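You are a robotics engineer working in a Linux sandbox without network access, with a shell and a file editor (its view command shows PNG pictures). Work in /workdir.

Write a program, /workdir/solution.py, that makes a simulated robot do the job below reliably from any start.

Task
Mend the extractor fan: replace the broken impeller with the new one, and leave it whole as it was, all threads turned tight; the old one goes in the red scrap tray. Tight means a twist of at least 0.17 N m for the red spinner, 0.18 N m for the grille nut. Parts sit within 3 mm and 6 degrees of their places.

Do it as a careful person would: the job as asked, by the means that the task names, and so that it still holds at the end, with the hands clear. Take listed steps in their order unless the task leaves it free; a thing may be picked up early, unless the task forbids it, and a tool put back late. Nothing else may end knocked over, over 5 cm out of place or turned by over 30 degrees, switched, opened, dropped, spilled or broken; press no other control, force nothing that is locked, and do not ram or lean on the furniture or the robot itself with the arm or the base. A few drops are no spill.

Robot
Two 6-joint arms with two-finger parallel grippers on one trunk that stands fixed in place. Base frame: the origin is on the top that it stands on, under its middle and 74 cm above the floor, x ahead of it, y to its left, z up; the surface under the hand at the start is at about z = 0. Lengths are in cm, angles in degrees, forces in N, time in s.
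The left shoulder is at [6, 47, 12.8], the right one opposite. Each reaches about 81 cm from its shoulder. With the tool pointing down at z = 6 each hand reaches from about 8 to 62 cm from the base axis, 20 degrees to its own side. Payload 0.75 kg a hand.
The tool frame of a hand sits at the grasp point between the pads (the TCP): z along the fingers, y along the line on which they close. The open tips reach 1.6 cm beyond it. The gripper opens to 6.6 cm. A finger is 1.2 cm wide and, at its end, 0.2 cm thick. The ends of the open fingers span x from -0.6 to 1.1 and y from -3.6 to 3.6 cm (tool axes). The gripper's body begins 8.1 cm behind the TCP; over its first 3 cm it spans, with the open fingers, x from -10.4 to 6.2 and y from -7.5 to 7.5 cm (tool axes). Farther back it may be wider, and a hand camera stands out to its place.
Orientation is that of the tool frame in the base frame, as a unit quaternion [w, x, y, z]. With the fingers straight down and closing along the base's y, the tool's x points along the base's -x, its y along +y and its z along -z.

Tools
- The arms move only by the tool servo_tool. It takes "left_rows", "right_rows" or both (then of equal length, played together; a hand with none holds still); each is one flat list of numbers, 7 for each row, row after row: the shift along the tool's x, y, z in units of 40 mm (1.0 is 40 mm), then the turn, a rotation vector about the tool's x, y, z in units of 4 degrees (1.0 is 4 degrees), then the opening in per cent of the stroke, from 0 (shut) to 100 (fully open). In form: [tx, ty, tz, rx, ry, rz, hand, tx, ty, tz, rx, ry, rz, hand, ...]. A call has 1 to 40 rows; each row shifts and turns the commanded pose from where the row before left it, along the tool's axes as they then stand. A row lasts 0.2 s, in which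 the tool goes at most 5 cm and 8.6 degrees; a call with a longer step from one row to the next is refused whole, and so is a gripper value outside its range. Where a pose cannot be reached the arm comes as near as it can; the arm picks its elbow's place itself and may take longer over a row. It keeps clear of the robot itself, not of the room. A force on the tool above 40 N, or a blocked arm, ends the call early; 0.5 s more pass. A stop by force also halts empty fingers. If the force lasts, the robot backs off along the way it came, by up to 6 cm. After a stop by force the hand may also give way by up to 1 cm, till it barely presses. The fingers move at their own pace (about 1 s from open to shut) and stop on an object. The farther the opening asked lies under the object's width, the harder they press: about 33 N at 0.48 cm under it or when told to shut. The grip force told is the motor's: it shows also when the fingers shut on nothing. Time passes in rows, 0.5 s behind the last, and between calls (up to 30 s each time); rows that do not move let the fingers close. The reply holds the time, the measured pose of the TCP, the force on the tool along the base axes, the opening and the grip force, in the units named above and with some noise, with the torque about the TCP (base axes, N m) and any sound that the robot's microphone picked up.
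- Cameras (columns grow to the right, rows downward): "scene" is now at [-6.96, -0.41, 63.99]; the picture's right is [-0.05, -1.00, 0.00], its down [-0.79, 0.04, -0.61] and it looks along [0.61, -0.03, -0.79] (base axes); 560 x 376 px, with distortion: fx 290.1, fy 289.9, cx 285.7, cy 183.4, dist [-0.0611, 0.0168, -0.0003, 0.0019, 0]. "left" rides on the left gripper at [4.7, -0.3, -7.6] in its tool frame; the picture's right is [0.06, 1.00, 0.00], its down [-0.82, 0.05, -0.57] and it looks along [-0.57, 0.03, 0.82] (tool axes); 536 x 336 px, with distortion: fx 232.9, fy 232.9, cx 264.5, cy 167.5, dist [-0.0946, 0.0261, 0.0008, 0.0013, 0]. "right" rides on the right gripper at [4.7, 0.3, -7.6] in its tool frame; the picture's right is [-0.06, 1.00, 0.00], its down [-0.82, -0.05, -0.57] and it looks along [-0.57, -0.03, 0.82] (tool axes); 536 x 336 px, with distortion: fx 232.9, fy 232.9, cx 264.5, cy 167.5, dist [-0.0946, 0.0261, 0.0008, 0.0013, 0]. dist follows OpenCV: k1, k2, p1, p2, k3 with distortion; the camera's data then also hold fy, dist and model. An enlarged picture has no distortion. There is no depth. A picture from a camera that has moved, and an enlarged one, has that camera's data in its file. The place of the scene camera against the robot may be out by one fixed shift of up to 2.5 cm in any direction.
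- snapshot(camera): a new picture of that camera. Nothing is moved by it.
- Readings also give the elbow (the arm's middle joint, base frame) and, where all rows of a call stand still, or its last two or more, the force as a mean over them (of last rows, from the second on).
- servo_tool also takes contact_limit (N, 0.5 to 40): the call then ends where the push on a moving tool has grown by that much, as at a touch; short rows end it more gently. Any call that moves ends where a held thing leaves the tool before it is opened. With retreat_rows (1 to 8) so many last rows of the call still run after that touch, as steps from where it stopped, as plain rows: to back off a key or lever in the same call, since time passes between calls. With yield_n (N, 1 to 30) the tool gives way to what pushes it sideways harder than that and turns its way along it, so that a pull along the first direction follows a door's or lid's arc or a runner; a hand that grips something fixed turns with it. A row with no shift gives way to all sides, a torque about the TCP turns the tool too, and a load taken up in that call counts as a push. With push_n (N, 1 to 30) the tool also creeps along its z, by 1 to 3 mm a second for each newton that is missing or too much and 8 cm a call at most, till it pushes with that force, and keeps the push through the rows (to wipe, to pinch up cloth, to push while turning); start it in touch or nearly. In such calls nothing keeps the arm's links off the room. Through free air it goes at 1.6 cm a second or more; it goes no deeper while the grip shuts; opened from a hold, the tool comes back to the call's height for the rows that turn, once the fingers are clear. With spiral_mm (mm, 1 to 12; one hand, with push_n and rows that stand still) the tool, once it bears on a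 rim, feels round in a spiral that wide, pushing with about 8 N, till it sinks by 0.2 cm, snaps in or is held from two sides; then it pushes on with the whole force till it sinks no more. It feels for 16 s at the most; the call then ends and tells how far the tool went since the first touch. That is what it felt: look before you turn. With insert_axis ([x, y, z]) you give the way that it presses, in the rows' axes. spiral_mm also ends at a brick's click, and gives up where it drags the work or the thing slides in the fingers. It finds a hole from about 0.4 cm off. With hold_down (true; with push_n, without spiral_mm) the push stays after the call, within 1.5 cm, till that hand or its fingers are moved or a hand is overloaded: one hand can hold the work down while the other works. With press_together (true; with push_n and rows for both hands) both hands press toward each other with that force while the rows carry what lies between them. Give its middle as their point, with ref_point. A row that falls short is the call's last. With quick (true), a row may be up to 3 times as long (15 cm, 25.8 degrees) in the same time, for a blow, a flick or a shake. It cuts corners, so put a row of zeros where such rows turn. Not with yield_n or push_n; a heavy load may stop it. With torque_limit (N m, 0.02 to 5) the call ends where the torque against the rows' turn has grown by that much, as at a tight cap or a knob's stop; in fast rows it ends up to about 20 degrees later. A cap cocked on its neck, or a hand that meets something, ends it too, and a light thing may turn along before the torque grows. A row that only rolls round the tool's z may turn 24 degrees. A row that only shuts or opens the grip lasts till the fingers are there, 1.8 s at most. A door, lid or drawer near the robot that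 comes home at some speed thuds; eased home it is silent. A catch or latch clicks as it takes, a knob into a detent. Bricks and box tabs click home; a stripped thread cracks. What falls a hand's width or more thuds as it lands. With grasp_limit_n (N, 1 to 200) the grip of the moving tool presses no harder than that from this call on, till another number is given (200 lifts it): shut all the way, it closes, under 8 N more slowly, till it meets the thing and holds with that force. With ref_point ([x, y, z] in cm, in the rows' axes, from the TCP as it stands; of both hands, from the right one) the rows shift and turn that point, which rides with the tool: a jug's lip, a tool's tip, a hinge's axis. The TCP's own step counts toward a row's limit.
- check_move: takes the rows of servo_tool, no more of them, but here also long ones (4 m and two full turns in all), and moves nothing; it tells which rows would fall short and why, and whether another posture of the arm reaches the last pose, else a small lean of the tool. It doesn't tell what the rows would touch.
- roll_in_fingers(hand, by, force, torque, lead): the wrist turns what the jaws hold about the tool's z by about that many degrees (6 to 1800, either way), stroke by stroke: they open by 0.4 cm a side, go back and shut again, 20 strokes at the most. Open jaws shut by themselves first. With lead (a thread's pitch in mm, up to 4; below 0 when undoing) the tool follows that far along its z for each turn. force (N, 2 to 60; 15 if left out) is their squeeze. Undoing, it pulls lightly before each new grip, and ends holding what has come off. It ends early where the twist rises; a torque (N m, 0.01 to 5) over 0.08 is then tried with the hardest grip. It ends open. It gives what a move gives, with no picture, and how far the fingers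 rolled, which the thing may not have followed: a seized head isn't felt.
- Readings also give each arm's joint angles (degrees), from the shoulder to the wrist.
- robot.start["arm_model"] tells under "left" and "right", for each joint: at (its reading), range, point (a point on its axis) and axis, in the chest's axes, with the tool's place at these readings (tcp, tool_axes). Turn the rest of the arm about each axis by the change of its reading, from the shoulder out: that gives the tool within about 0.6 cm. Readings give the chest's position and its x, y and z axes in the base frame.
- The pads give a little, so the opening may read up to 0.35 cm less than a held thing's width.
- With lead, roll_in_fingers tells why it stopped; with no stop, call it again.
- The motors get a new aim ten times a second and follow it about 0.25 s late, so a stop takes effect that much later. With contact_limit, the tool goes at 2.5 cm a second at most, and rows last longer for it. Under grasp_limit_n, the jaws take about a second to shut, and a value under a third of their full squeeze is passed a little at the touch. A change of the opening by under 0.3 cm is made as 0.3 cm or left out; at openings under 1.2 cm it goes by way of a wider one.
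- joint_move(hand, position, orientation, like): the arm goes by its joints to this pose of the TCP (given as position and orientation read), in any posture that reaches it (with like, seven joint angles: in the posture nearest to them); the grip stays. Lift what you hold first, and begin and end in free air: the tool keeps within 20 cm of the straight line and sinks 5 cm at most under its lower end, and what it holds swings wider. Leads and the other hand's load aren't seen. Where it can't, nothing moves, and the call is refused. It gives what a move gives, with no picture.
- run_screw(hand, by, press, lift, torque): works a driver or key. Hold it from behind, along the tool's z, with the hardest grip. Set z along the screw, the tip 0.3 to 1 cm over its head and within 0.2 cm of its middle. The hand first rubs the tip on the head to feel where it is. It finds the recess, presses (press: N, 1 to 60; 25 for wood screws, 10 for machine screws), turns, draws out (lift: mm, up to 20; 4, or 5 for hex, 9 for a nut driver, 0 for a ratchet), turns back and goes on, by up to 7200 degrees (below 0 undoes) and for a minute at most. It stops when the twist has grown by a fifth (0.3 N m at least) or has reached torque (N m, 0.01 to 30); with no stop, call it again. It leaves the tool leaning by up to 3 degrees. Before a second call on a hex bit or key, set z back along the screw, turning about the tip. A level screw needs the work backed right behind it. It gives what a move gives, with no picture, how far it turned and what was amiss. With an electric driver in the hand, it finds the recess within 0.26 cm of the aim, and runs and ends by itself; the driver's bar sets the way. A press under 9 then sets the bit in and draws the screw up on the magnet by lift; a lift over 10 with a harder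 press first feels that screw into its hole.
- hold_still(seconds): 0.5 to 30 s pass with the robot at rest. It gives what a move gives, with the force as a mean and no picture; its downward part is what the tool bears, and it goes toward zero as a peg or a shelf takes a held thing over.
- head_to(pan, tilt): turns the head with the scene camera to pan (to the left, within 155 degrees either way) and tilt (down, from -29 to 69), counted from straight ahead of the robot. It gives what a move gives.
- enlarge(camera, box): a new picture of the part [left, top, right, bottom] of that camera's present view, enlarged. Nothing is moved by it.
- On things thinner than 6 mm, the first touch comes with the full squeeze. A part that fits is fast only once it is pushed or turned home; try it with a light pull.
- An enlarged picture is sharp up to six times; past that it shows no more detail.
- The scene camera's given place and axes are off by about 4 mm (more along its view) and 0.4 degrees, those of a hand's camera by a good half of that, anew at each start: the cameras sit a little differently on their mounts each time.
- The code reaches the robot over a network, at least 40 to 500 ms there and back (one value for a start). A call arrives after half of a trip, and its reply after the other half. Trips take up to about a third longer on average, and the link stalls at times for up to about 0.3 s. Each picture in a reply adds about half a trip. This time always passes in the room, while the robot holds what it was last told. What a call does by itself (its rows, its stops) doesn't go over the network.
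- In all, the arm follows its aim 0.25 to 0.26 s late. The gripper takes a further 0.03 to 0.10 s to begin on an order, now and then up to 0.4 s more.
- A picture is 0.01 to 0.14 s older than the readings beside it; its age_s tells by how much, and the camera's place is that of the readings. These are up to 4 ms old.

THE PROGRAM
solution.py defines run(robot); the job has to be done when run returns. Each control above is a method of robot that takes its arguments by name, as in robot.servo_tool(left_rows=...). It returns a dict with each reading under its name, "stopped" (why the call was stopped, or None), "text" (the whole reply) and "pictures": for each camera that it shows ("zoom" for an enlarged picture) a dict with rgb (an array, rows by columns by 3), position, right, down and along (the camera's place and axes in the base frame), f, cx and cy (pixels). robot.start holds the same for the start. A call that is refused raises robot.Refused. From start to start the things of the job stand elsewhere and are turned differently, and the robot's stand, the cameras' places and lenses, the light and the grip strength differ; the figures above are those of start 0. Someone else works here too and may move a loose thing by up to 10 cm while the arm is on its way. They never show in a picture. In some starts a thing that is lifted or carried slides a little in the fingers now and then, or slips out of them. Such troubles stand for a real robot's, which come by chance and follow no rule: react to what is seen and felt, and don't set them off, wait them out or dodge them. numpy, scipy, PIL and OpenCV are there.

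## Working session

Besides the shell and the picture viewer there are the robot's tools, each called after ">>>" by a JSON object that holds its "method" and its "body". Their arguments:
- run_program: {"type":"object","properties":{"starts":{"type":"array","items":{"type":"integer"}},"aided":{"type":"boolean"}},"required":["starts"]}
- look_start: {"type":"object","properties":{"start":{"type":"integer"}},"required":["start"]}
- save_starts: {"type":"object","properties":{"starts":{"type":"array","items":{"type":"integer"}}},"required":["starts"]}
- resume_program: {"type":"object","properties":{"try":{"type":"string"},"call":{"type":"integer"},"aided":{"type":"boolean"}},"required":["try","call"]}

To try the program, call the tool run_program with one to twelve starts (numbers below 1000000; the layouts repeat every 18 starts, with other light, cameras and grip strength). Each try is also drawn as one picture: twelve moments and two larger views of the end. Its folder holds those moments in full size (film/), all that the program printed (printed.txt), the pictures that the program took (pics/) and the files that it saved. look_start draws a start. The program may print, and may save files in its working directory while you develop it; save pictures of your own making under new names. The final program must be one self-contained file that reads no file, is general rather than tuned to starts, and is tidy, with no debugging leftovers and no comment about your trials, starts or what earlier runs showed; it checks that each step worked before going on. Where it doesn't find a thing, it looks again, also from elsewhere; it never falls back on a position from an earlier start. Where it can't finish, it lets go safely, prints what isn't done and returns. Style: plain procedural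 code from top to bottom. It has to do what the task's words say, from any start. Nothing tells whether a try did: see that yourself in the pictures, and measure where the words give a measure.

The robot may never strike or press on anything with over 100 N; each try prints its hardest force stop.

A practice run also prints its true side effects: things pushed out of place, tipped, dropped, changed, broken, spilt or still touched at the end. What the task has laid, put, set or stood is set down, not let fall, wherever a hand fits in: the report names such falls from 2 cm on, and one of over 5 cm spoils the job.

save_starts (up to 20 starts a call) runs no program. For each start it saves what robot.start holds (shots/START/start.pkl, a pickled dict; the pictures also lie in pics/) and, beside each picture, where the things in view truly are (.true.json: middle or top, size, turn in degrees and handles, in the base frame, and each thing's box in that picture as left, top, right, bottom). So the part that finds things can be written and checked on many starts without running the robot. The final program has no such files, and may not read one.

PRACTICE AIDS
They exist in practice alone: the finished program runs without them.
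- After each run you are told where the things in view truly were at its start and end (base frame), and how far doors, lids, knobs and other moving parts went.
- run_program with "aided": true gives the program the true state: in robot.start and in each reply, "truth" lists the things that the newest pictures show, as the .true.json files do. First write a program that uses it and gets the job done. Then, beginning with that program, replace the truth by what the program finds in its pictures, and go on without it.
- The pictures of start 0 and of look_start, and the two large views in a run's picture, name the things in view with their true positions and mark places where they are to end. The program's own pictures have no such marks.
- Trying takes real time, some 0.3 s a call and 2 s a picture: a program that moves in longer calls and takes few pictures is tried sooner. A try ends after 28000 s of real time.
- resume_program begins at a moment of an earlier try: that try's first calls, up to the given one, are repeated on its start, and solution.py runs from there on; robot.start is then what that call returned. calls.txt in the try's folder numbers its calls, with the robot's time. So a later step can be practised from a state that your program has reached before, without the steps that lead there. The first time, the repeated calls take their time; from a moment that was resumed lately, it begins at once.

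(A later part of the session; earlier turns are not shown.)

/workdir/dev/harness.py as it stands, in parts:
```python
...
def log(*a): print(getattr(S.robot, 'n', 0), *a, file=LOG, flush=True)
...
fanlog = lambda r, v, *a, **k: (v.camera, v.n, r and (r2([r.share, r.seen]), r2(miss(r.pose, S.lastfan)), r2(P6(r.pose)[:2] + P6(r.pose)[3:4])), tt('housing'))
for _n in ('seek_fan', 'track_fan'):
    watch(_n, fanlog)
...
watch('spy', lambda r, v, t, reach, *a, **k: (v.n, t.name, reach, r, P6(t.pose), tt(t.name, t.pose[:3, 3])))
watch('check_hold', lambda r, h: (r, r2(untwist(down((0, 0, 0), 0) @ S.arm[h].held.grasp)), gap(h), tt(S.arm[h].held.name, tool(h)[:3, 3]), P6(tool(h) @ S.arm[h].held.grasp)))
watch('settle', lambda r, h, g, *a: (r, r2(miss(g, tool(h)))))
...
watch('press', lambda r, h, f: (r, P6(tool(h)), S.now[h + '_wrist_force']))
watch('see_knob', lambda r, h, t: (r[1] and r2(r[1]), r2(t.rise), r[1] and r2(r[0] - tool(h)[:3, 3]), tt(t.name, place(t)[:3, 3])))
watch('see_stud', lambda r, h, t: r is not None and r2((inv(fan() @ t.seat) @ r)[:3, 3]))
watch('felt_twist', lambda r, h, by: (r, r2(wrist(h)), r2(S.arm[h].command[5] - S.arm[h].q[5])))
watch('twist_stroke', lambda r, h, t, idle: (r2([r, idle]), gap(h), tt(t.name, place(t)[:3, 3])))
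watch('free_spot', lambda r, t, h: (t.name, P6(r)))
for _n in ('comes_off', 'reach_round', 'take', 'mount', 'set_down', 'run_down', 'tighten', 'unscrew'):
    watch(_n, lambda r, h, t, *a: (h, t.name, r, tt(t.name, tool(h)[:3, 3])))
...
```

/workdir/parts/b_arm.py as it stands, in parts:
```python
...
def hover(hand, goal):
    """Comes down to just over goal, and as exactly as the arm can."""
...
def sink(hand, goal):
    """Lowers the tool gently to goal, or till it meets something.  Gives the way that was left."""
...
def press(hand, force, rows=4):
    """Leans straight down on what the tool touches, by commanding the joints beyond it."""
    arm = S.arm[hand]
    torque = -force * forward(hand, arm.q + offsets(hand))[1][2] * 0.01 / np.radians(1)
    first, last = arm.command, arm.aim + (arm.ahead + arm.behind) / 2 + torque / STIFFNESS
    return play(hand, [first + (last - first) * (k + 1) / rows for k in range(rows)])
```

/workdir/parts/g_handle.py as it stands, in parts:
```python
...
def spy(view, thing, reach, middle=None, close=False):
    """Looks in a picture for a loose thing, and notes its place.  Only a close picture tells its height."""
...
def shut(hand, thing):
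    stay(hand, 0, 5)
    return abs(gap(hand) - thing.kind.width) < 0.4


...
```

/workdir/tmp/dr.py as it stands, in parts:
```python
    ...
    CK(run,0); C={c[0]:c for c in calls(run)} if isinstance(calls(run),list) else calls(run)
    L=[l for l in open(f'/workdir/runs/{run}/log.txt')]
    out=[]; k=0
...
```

```bash
cd /workdir && cat > st.py <<'E'
# st.py run from to : compact story of a run (steps from..to); optional call range
import sys,re,ast
run,a,b=sys.argv[1],int(sys.argv[2]),int(sys.argv[3]); k=-1; out=[]
lo,hi=(int(sys.argv[4]),int(sys.argv[5])) if len(sys.argv)>4 else (0,99999)
for l in open(f'runs/{run}/log.txt'):
    l=l.replace('np.','').replace('float64','').rstrip(); w=l.split()
    if '=====' in l: k=int(w[2]); out.append('\n'+l+'\n') if a<=k<=b else 0; continue
    if not a<=k<=b or len(w)<2 or not w[0].isdigit() or not lo<=int(w[0])<=hi: continue
    n,f=w[0],w[1]; T=re.findall(r"T\[\w+ \[(.*?)\] z(\S+) y(\S+) t(\d+)",l); T=' T(%s z%s y%s t%s)'%(T[0][0].replace(' ',''),T[0][1],T[0][2].replace('.0',''),T[0][3]) if T else ''
    nums=re.findall(r'-?\d+\.?\d*',l.split(f,1)[1].split("T[")[0])
    if f in('seek_fan','track_fan'):
        if 'None' in l: out.append(f'{n}:{f[:4]}-NONE{T}')
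        else:
            m=[float(x) for x in nums[3:9]]
            if max(abs(m[0]),abs(m[1]))>.35 or abs(m[5])>2.5 or float(nums[1])<.8: out.append(f"{n}:{f[:4]}{'R' if 'right' in l else 'S' if 'scene' in l else ''}({nums[1]}|{m[0]},{m[1]},{m[5]})")
    elif f=='settle':
        if 'False' in l and max(abs(float(x)) for x in nums[:2])>.15: out.append(f'{n}:unsettled({",".join(nums[:3])})')
    elif f=='hover': out.append(f'{n}:hover({",".join(nums[:3])})')
    elif f=='see_knob': out.append(f"{n}:knob({'NONE'+T if 'None' in l else nums[0]+'/'+nums[1]})")
    elif f=='see_stud': out.append(f"{n}:stud({','.join(nums[:2])})")
    elif f=='felt_twist': pass
    elif f=='twist_stroke': out.append(f"{n}:TW({nums[0]} idle{nums[1]} gap{nums[2]})")
    elif f=='!!':
        if 'as much as' not in l: out.append(f"{n}:STOP[{'torque' if 'torque grew' in l else l[12:90]}]")
    elif f=='shut': out.append(f'{n}:shut({nums[0]})') if 'False' in l else 0
    elif f=='press': out.append(f'press({nums[-1]})') if float(nums[-1])>17 else 0
    elif f=='sink':
        if float(nums[1])>.2: out.append(f'{n}:sink({nums[1]} d{nums[7]},{nums[8]} F{nums[-1]})')
    elif f=='spy': out.append(f"{n}:spy({nums[1]},{'ok' if 'True' in l else 'NO'} {nums[2]},{nums[3]},{nums[4]}){T if nums[1]=='1.5' or 'True' not in l else ''}")
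    elif f=='check_hold': out.append(f"{n}:hold({'ok' if 'True' in l else 'NO'} {','.join(nums[:5])} gap{nums[6]})")
    elif f in ('reach_round','unscrew','comes_off') and 'True' in l: pass
    elif f=='free_spot': out.append(f'spot({nums[0]},{nums[1]})')
    elif f=='LETGO': out.append(f"{n}:LETGO[{l.split('|')[-2][-70:]}]\n")
    elif f=='DROPPED': out.append(l+'\n')
    elif f=='CK': pass
    else: out.append(f"{n}:{f.upper()}{'-FAIL' if 'False' in l else ''}{T}\n" if T or 'False' in l or 'True' in l else l+'\n')
print(' '.join(out))
E
python3 st.py 022_start2 2 2 | cut -c1-700 | head -12; python3 st.py 022_start3 4 4 | cut -c1-900 | head -12; grep -c DROPPED runs/022_*/log.txt
```

```text
250 ===== 2 remove grille
 spot(7.0,15.25) 263:TAKE T(34.0,12.2 z12.1 y94 t0)
 spot(7.0,15.25) 264:STOP[pped in row 7 (left hand): the held thing left the tool; the commanded pose is] 264 DROPPED grille [21.91, 13.75, 17.74, 2.09, 0.16] 0.0 T[gril [25.9, 12.9] z1.4 y81.0 t40]
 spot(7.0,15.25) 268:spy(2.5,NO 21.99,13.74,0.7) T(25.9,12.9 z1.4 y81 t40) 268:spy(14,NO 21.99,13.74,0.7) T(25.9,12.9 z1.4 y81 t40) 270:spy(2.5,NO 21.99,13.74,0.7) T(25.9,12.9 z1.4 y81 t40) 270:spy(14,NO 21.99,13.74,0.7) T(25.9,12.9 z1.4 y81 t40) 272:spy(2.5,NO 21.99,13.74,0.7) T(25.9,12.9 z1.4 y81 t40) 272:spy(14,NO 21.99,13.74,0.7) T(25.9,12.9 z1.4 y81 t40) 274:spy(2.5,NO 21.99,13.74,0.7) T(25.9,12.9 z1.4 y81 t40) 274:spy(14,NO 21.99,13.74,0.7) T(25.9,12.9 z1.4 y81 t40) 279:spy(17,NO 21.99,13.74,0.7) T(25.9,12.9 z1.4 y81 t40) 282:spy(17,NO 21.99,13.74,0.7) T(25.9,12.9 z1.4 y81 t40) 285:spy(17,NO 21.99,13.74,0.7) T(25.9,12.9 z1.4 y81 t40) 288:spy(17,NO 21.99,13.74,0.7) T(25.9,12.9 z1.4 y81 
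 spot(7.0,15.25) 310:spy(2.5,NO 21.99,13.74,0.7) T(25.9,12.9 z1.4 y81 t40) 310:spy(14,NO 21.99,13.74,0.7) T(25.9,12.9 z1.4 y81 t40) 312:spy(2.5,NO 21.99,13.74,0.7) T(25.9,12.9 z1.4 y81 t40) 312:spy(14,NO 21.99,13.74,0.7) T(25.9,12.9 z1.4 y81 t40) 314:spy(2.5,NO 21.99,13.74,0.7) T(25.9,12.9 z1.4 y81 t40) 314:spy(14,NO 21.99,13.74,0.7) T(25.9,12.9 z1.4 y81 t40) 316:spy(2.5,NO 21.99,13.74,0.7) T(25.9,12.9 z1.4 y81 t40) 316:spy(14,NO 21.99,13.74,0.7) T(25.9,12.9 z1.4 y81 t40) 321:spy(17,NO 21.99,13.74,0.7) T(25.9,12.9 z1.4 y81 t40) 324:spy(17,NO 21.99,13.74,0.7) T(25.9,12.9 z1.4 y81 t40) 327:spy(17,NO 21.99,13.74,0.7) T(25.9,12.9 z1.4 y81 t40) 330:spy(17,NO 21.99,13.74,0.7) T(25.9,12.9 z1.4 y81 
 spot(7.0,15.25) 352:spy(2.5,NO 21.99,13.74,0.7) T(25.9,12.9 z1.4 y81 t40) 352:spy(14,NO 21.99,13.74,0.7) T(25.9,12.9 z1.4 y81 t40) 354:spy(2.5,NO 21.99,13.74,0.7) T(25.9,12.9 z1.4 y81 t40) 354:spy(14,NO 21.99,13.74,0.7) T(25.9,12.9 z1.4 y81 t40) 356:spy(2.5,NO 21.99,13.74,0.7) T(25.9,12.9 z1.4 y81 t40) 356:spy(14,NO 21.99,13.74,0.7) T(25.9,12.9 z1.4 y81 t40) 358:spy(2.5,NO 21.99,13.74,0.7) T(25.9,12.9 z1.4 y81 t40) 358:spy(14,NO 21.99,13.74,0.7) T(25.9,12.9 z1.4 y81 t40) 363:spy(17,NO 21.99,13.74,0.7) T(25.9,12.9 z1.4 y81 t40) 366:spy(17,NO 21.99,13.74,0.7) T(25.9,12.9 z1.4 y81 t40) 369:spy(17,NO 21.99,13.74,0.7) T(25.9,12.9 z1.4 y81 t40) 372:spy(17,NO 21.99,13.74,0.7) T(25.9,12.9 z1.4 y81 
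 392 Traceback (most recent call last):


292 ===== 4 remove spinner
 spot(30.5,27.25) 303:knob(0.16/0.0) 309:knob(0.14/0.03) 319:knob(0.15/0.05) 327:knob(0.24/0.14) 334:trac(0.75|-0.07,0.07,2.72) 334:knob(0.38/0.22) 340:trac(0.7|-0.07,0.05,8.58) 340:knob(0.49/0.3) 347:TAKE T(27.8,14.8 z9.0 y65 t0)
 spot(26.0,27.0) 347:SET_DOWN-FAIL T(27.8,14.8 z9.0 y65 t0)
 spot(26.0,27.0) 347:SET_DOWN-FAIL T(27.8,14.8 z9.0 y65 t0)
 347:LETGO[<run_path>.Trouble: the spinner cannot be set down]
 spot(26.0,27.0) 348:SET_DOWN-FAIL T(27.8,14.8 z9.0 y65 t0)
 spot(26.0,27.0) 352:spy(2.5,NO 27.45,15.13,6.63) T(25.8,16.1 z20.1 y-60 t0) 352:spy(14,NO 27.45,15.13,6.63) T(25.8,16.1 z20.1 y-60 t0) 354:spy(2.5,NO 27.45,15.13,6.63) T(25.9,12.2 z23.2 y20 t0) 354:spy(14,NO 27.45,15.13,6.63) T(25.9,12.2 z23.2 y20 t0) 356:spy(2.5,NO 27.45,15.13,6.63) T(29.2,17.7 z23.4 y-139 t1) 356:spy(14,NO 27.45,15.13,6.63) T(29.2,17.7 z23.4 y-139 t1) 358:spy(2.5,NO 27.45,15.13,6.63) T(23.0,17.3 z30.0 y-60 t1) 358:spy(14,NO 27.45,15.13,6.63) T(23.0,17.3 z30.0 y-60 t1) 363:spy(17,NO 27.45,15.13,6.63) T(24.2,45.7 z28.1 y-34 t1) 366:spy(17,NO 27.45,15.13,6.63) T(24.2,45.7 z28.1 y-34 t1) 369:spy(17,NO 27.45,15.13,6.63) T(24.2,45.7 z28.1 y-34 t1) 372:spy(17,NO 27.45,15.13,6.63) T(24.2,45.7 z28.1 y-34 t1) 375:spy(17,NO 27.45,15.13,6.63) T(24.2,45.7 z28.1 y-34 t1) 378:spy(17,NO 27.45,15.13,6.63) T(24.2,45.7 z28.1 y-34 t1) 381:spy(17,NO 27.45,15.13,6.63) T(24.2,45.7 z28.1 y-3
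 spot(26.0,27.0) 388:SET_DOWN-FAIL T(24.2,45.7 z28.1 y-34 t1)
 spot(26.0,27.0) 393:spy(2.5,NO 27.45,15.13,6.63) T(25.9,16.0 z20.3 y-59 t0) 393:spy(14,NO 27.45,15.13,6.63) T(25.9,16.0 z20.3 y-59 t0) 395:spy(2.5,NO 27.45,15.13,6.63) T(25.9,12.2 z23.3 y20 t0) 395:spy(14,NO 27.45,15.13,6.63) T(25.9,12.2 z23.3 y20 t0) 397:spy(2.5,NO 27.45,15.13,6.63) T(29.0,17.7 z23.2 y-139 t1) 397:spy(14,NO 27.45,15.13,6.63) T(29.0,17.7 z23.2 y-139 t1) 399:spy(2.5,NO 27.45,15.13,6.63) T(23.0,17.3 z29.8 y-59 t1) 399:spy(14,NO 27.45,15.13,6.63) T(23.0,17.3 z29.8 y-59 t1) 404:spy(17,NO 27.45,15.13,6.63) T(24.2,45.6 z28.1 y-33 t1) 407:spy(17,NO 27.45,15.13,6.63) T(24.2,45.6 z28.1 y-33 t1) 410:spy(17,NO 27.45,15.13,6.63) T(24.2,45.6 z28.1 y-33 t1) 413:spy(17,NO 27.45,15.13,6.63) T(24.2,45.6 z28.1 y-33 t1) 416:spy(17,NO 27.45,15.13,6.63) T(24.2,45.6 z28.0 y-33 t1) 419:spy(17,NO 27.45,15.13,6.63) T(24.2,45.7 z28.0 y-33 t1) 422:spy(17,NO 27.45,15.13,6.63) T(24.2,45.7 z28.0 y-3
 spot(26.0,27.0) 429:SET_DOWN-FAIL T(24.2,45.7 z28.0 y-33 t1)
 432 Traceback (most recent call last):
runs/022_start12/log.txt:0
runs/022_start2/log.txt:1
runs/022_start3/log.txt:0
runs/022_start4/log.txt:0
runs/022_start5/log.txt:0
runs/022_start6/log.txt:0
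runs/022_start8/log.txt:0
runs/022_start9/log.txt:0
```

```bash
cd /workdir && wc -l parts/*.py && cat parts/a_head.py parts/b_arm.py
```

```text
  108 parts/a_head.py
  250 parts/b_arm.py
  240 parts/c_vision.py
  134 parts/d_models.py
  140 parts/e_calib.py
  128 parts/f_map.py
  282 parts/g_handle.py
  205 parts/h_threads.py
   79 parts/i_run.py
   46 parts/z_main.py
 1612 total
"""Replaces the extractor fan's impeller.  Lengths are in cm, angles in degrees."""
from types import SimpleNamespace

import cv2
import numpy as np
from scipy.spatial.transform import Rotation

HANDS = ('left', 'right')
SIDE = {'left': 1, 'right': -1}
OTHER = {'left': 'right', 'right': 'left'}
JOINTS = [0, 1, 3, 4, 5, 6]           # the entries of a joint list that are real joints
STROKE = 6.6                          # full opening of a gripper
TIP = 1.5                             # the finger tips beyond the TCP
WRIST = 20.0                          # the wrist's middle behind the TCP
REACH = 59.3                          # shoulder to wrist, short of a stretched arm
STICTION = np.array([0.32, 0.5, 0.45, 0.15, 0.15, 0.3])     # how far a joint rests behind its command
STIFFNESS = np.array([1.5, 3.9, 3.0, 1.5, 1.5, 0.3])        # N m per degree
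SLOT = {'left': slice(0, 12), 'right': slice(12, 24), 'scene': slice(24, 30), 'fan': slice(30, 33)}
UP = np.array([0.0, 0.0, 1.0])

S = SimpleNamespace()                 # all that is known about the robot and the work


class Trouble(Exception):
    """A step could not be done."""


class Dropped(Trouble):
    """A thing has slipped out of the fingers."""


# ---------------------------------------------------------------- poses

def rot(vector):
    return cv2.Rodrigues(np.radians(np.asarray(vector, float)))[0]


def rotvec(R):
    return np.degrees(Rotation.from_matrix(R).as_rotvec())


def frame(p=(0, 0, 0), R=None):
    T = np.eye(4)
    T[:3, 3] = p
    if R is not None:
        T[:3, :3] = R
    return T


def level(x, y, z, yaw):
    return frame((x, y, z), rot([0, 0, yaw]))


def twist(v):
    return frame(v[:3], rot(v[3:]))


def untwist(T):
    return np.r_[T[:3, 3], rotvec(T[:3, :3])]


def inv(T):
    return frame(-T[:3, :3].T @ T[:3, 3], T[:3, :3].T)


def apply(T, points):
    return np.asarray(points, float) @ T[:3, :3].T + T[:3, 3]


def miss(goal, T):
    """Shift and turn from T to goal, in the base axes."""
    return np.r_[goal[:3, 3] - T[:3, 3], rotvec(goal[:3, :3] @ T[:3, :3].T)]


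def yaw_of(T):
    """Heading of a level thing, or of a hand that points down."""
    return np.degrees(np.arctan2(-T[0, 1], T[1, 1]))


def heading(v):
    return np.degrees(np.arctan2(v[1], v[0]))


def tilt_of(T):
    return np.degrees(np.arccos(min(1.0, abs(T[2, 2]))))


def wrap(angle, period=360.0):
    return (angle + period / 2) % period - period / 2


def down(p, yaw):
    """The tool at p with the fingers straight down."""
    return frame(p, rot([0, 0, yaw]) @ np.diag([-1.0, 1.0, -1.0]))


def raised(T, dz):
    return frame((0, 0, dz)) @ T


def unit(v):
    return np.asarray(v, float) / np.linalg.norm(v)


def jacobian(function, size, step=0.01):
    base = function(np.zeros(size))
    return np.stack([(function(e * step) - base) / step for e in np.eye(size)], -1)


# ---------------------------------------------------------------- the arms

def forward(hand, q):
    """Tool pose and Jacobian at these joint angles."""
    arm = S.arm[hand]
    T, axes, points = np.eye(4), [], []
    for axis, point, angle in zip(arm.axes, arm.points, q - arm.zero):
        axes.append(T[:3, :3] @ axis)
        points.append(apply(T, point))
        R = rot(axis * angle)
        T = T @ frame(point - R @ point, R)
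    T = T @ arm.tool
    return T, np.vstack([np.radians(np.cross(axes, T[:3, 3] - points)).T, np.transpose(axes)])


def inverse(hand, goal, q):
    """Joint angles near q that put the tool at goal, or None."""
    for _ in range(40):
        T, J = forward(hand, q)
        error = miss(goal, T)
        if np.abs(error).max() < 1e-3:
            return q
        step = np.linalg.solve(J.T @ J + 1e-6 * np.eye(6), J.T @ error)
        q = q + step / max(1.0, np.abs(step).max() / 15)
    return None


def stretch(hand, T):
    return np.linalg.norm(T[:3, 3] - WRIST * T[:3, 2] - S.arm[hand].points[1])


def posture(hand, goal):
    """True joint angles for a true tool pose, or None if the arm can't take it."""
    arm = S.arm[hand]
    if stretch(hand, goal) > REACH:
        return None
    towards = goal[:3, 3] - WRIST * goal[:3, 2] - arm.points[1]
    q = np.array([-SIDE[hand] * np.degrees(np.arctan2(towards[1], towards[0])), 10, 90, 0, 80, 0.0])
    T = forward(hand, q)[0]
    q[5] = np.sign(forward(hand, q)[1][3:, 5] @ T[:3, 2]) * rotvec(T[:3, :3].T @ goal[:3, :3])[2]
    q = inverse(hand, goal, q)
    if q is None:
        return None
    q[5] = wrap(q[5] - offsets(hand)[5]) + offsets(hand)[5]
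    read = q - offsets(hand)
    return q if np.all(read > arm.limits[:, 0] + 3) and np.all(read < arm.limits[:, 1] - 3) else None


def offsets(hand):
    """True minus read joint angles, as calibrated."""
    return S.x[SLOT[hand]][:6]


def tool(hand):
    """Where the tool truly is."""
    return forward(hand, S.arm[hand].q + offsets(hand))[0]


def gap(hand):
    return S.now[hand + '_finger_gap']


def note(reply):
    """Takes in a reply's readings; the pose refines the coarsely rounded joint angles."""
    S.now = reply
    for hand in HANDS:
        w, x, y, z = reply[hand + '_orientation']
        read = frame(reply[hand + '_position'], Rotation.from_quat([x, y, z, w]).as_matrix())
        q = np.array(reply[hand + '_joint angles'])[JOINTS]
        T, J = forward(hand, q)
        weight = 1 / np.array([0.012] * 3 + [0.06] * 3)
        A = np.vstack([J * weight[:, None], np.eye(6) / 0.035])
        S.arm[hand].q = q + np.linalg.lstsq(A, np.r_[miss(read, T) * weight, np.zeros(6)], rcond=None)[0]
    return reply


def anchor(hand):
    """After a stop the command lies where the arm is."""
    arm = S.arm[hand]
    arm.command, arm.aim = arm.q.copy(), arm.q.copy()
    arm.ahead, arm.behind = STICTION.copy(), -STICTION


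def setup_arms(start):
    S.arm = {}
    chest = np.array(start['chest position'])
    for hand in HANDS:
        model = start['arm_model'][hand]
        T = frame(model['tcp'] + chest, Rotation.from_matrix(np.transpose(model['tool_axes'])).as_matrix())
        axes, points = [unit(model['axis'][j]) for j in JOINTS], np.array(model['point'])[JOINTS] + chest
        axes[5], points[5] = T[:3, 2] * np.sign(axes[5] @ T[:3, 2]), T[:3, 3]      # the last joint rolls the tool
        S.arm[hand] = SimpleNamespace(axes=axes, points=points, zero=np.array(model['at'])[JOINTS], tool=T,
                                      limits=np.array(model['range'])[JOINTS], opening=STROKE, held=None)
    note(start)
    for hand in HANDS:
        anchor(hand)
        S.arm[hand].mount = inv(forward(hand, S.arm[hand].q)[0]) @ read_pose(start['pictures'][hand])


def play(hand, commands, opening=None, **options):
    """Sends joint commands as rows.  False if the call was cut short."""
    arm = S.arm[hand]
    if opening is not None:
        arm.opening = float(np.clip(opening, 0, STROKE))
    steps, q = [], arm.command
    for goal in commands:
        step = untwist(inv(forward(hand, q)[0]) @ forward(hand, goal)[0])
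        rolling = np.abs((goal - q)[:5]).max() < 1e-9
        parts = int(max(np.linalg.norm(step[:3]) / 4.5, np.linalg.norm(step[3:]) / (23 if rolling else 8))) + 1
        steps += [q + (goal - q) * (k + 1) / parts for k in range(parts)]
        q = goal
    for first in range(0, len(steps), 40):
        rows, T = [], forward(hand, arm.command)[0]
        for q in steps[first:first + 40]:
            following = forward(hand, q)[0]
            rows += [round(float(v), 6) for v in untwist(inv(T) @ following) / 4] + [100 * arm.opening / STROKE]
            T = following
        reply = note(S.robot.servo_tool(**{hand + '_rows': rows}, **options))
        arm.command = q.copy()
        cut_short = reply['stopped'] or 'out of reach' in reply['text']
        if cut_short:
            anchor(hand)
        if arm.held and gap(hand) < arm.held.kind.width - 0.6:
            lose(hand)
        if cut_short:
            return False
    return True


def follow(hand, path, opening=None, free=True, **options):
    """Runs through read joint angles, leading each joint by the lag that its friction causes.
    In free air that lag is learnt."""
    arm = S.arm[hand]
    before, last, way, commands = arm.q, arm.q, np.zeros(6), []
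    for q in path:
        moving = np.abs(q - last) > 0.03
        way, last = np.where(moving, np.sign(q - last), way), np.where(moving, q, last)
        commands.append(q + np.where(way > 0, arm.ahead, np.where(way < 0, arm.behind, (arm.ahead + arm.behind) / 2)))
    if not play(hand, commands + commands[-1:], opening, **options):
        return False
    arm.aim = path[-1]
    if not free:
        return True
    lag = arm.command - arm.q
    wanted = np.where(way > 0, arm.ahead, arm.behind)
    change = np.clip(lag - wanted, -0.4, 0.4) * np.abs(way)
    far = np.abs(path[-1] - before) > 3
    arm.ahead = arm.ahead + change * np.where(way > 0, 0.85, 0.5 * far)
    arm.behind = arm.behind + change * np.where(way < 0, 0.85, 0.5 * far)
    middle = (arm.ahead + arm.behind) / 2
    half = np.clip((arm.ahead - arm.behind) / 2, 0.4 * STICTION, 2.0 * STICTION)
    arm.ahead, arm.behind = middle + half, middle - half
    return True


def line(hand, goal, start=None, step=2.5):
    """Read joint angles along a straight line to a true pose."""
    first = S.arm[hand].q + offsets(hand) if start is None else start + offsets(hand)
    last = posture(hand, goal)
    if last is None:
        raise Trouble('the %s hand cannot reach %s' % (hand, np.round(goal[:3, 3])))
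    p = forward(hand, first)[0][:3, 3]
    count = int(max(np.linalg.norm(goal[:3, 3] - p) / step, np.abs(last - first).max() / 7)) + 1
    path = []
    for share in (np.arange(count) + 1) / count:
        q = first + (last - first) * share
        on_line = inverse(hand, frame(p + (goal[:3, 3] - p) * share, forward(hand, q)[0][:3, :3]), q)
        path.append((q if on_line is None else on_line) - offsets(hand))
    return path


def move(hand, *goals, opening=None, step=2.5):
    path = []
    for goal in goals:
        path += line(hand, goal, path[-1] if path else None, step)
    if not follow(hand, path, opening):
        raise Trouble('the %s arm was stopped: %s' % (hand, S.now['stopped'] or 'out of reach'))


def settle(hand, goal, within=0.05, height=0.12, tries=8):
    """Trims the pose in free air; the smallest errors are left to the wrist, which sticks least."""
    arm = S.arm[hand]
    weight = 1 / np.array([within, within, height, 0.5, 0.5, 0.35])
    for _ in range(tries):
        T, J = forward(hand, arm.q + offsets(hand))
        error = miss(goal, T)
        if np.abs(error * weight).max() < 1 and np.linalg.norm(error[:2]) < within:
            return True
        used = (np.abs(np.linalg.solve(J, error)) > [0.09, 0.12, 0.15, 0, 0, 0.1])
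        step = np.zeros(6)
        step[used] = np.linalg.lstsq(J[:, used] * weight[:, None], error * weight, rcond=None)[0]
        follow(hand, [arm.q + step])
    return False


def dip(hand, goal, drop, **options):
    """One step down, over goal.  The wrist alone mends the sideways error, so that no stiffer joint turns back."""
    arm = S.arm[hand]
    T, J = forward(hand, arm.q + offsets(hand))
    step = np.linalg.solve(J, [0, 0, -drop, 0, 0, 0])
    step[3:5] += np.linalg.solve(J[:2, 3:5], np.clip(miss(goal, T)[:2], -0.2, 0.2))
    count = int(drop / 0.15) + 1
    return follow(hand, [arm.q + step * (k + 1) / count for k in range(count)], **options)


def hover(hand, goal):
    """Comes down to just over goal, and as exactly as the arm can."""
    settle(hand, raised(goal, 1.0), 0.1, 0.25, 4)
    for _ in range(9):
        error = miss(goal, tool(hand))
        if error[2] > -0.1 and np.linalg.norm(error[:2]) < 0.035:
            return
        dip(hand, goal, 0 if error[2] > -0.1 else min(0.3, -error[2]))


def sink(hand, goal):
    """Lowers the tool gently to goal, or till it meets something.  Gives the way that was left."""
    left, first = -miss(goal, tool(hand))[2], True
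    while left > 0.2:
        dip(hand, goal, min(0.6, left), free=False, contact_limit=10)
        before, left = left, -miss(goal, tool(hand))[2]
        if before - left < 0.15 and not first:              # the joints' friction alone may end the first step
            break
        first = False
    S.arm[hand].aim = S.arm[hand].q.copy()
    return left


def stay(hand, opening=None, rows=2, **options):
    """Stands at the last aim, with the command in the middle of the friction band; sets the opening."""
    arm = S.arm[hand]
    play(hand, [arm.aim + (arm.ahead + arm.behind) / 2] * rows, opening, **options)


def roll(hand, by, opening=None, rate=22.0, pause=0, **options):
    """Turns the wrist alone, clockwise as seen from above, and pauses for so many rows."""
    arm = S.arm[hand]
    turn = np.r_[np.zeros(5), -SIDE[hand] * by]
    count = int(abs(by) / rate) + 1
    arm.aim = arm.aim + turn
    return play(hand, [arm.command + turn * min(1, (k + 1) / count) for k in range(count + pause)], opening, **options)


def press(hand, force, rows=4):
    """Leans straight down on what the tool touches, by commanding the joints beyond it."""
    arm = S.arm[hand]
    torque = -force * forward(hand, arm.q + offsets(hand))[1][2] * 0.01 / np.radians(1)
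    first, last = arm.command, arm.aim + (arm.ahead + arm.behind) / 2 + torque / STIFFNESS
    return play(hand, [first + (last - first) * (k + 1) / rows for k in range(rows)])
```

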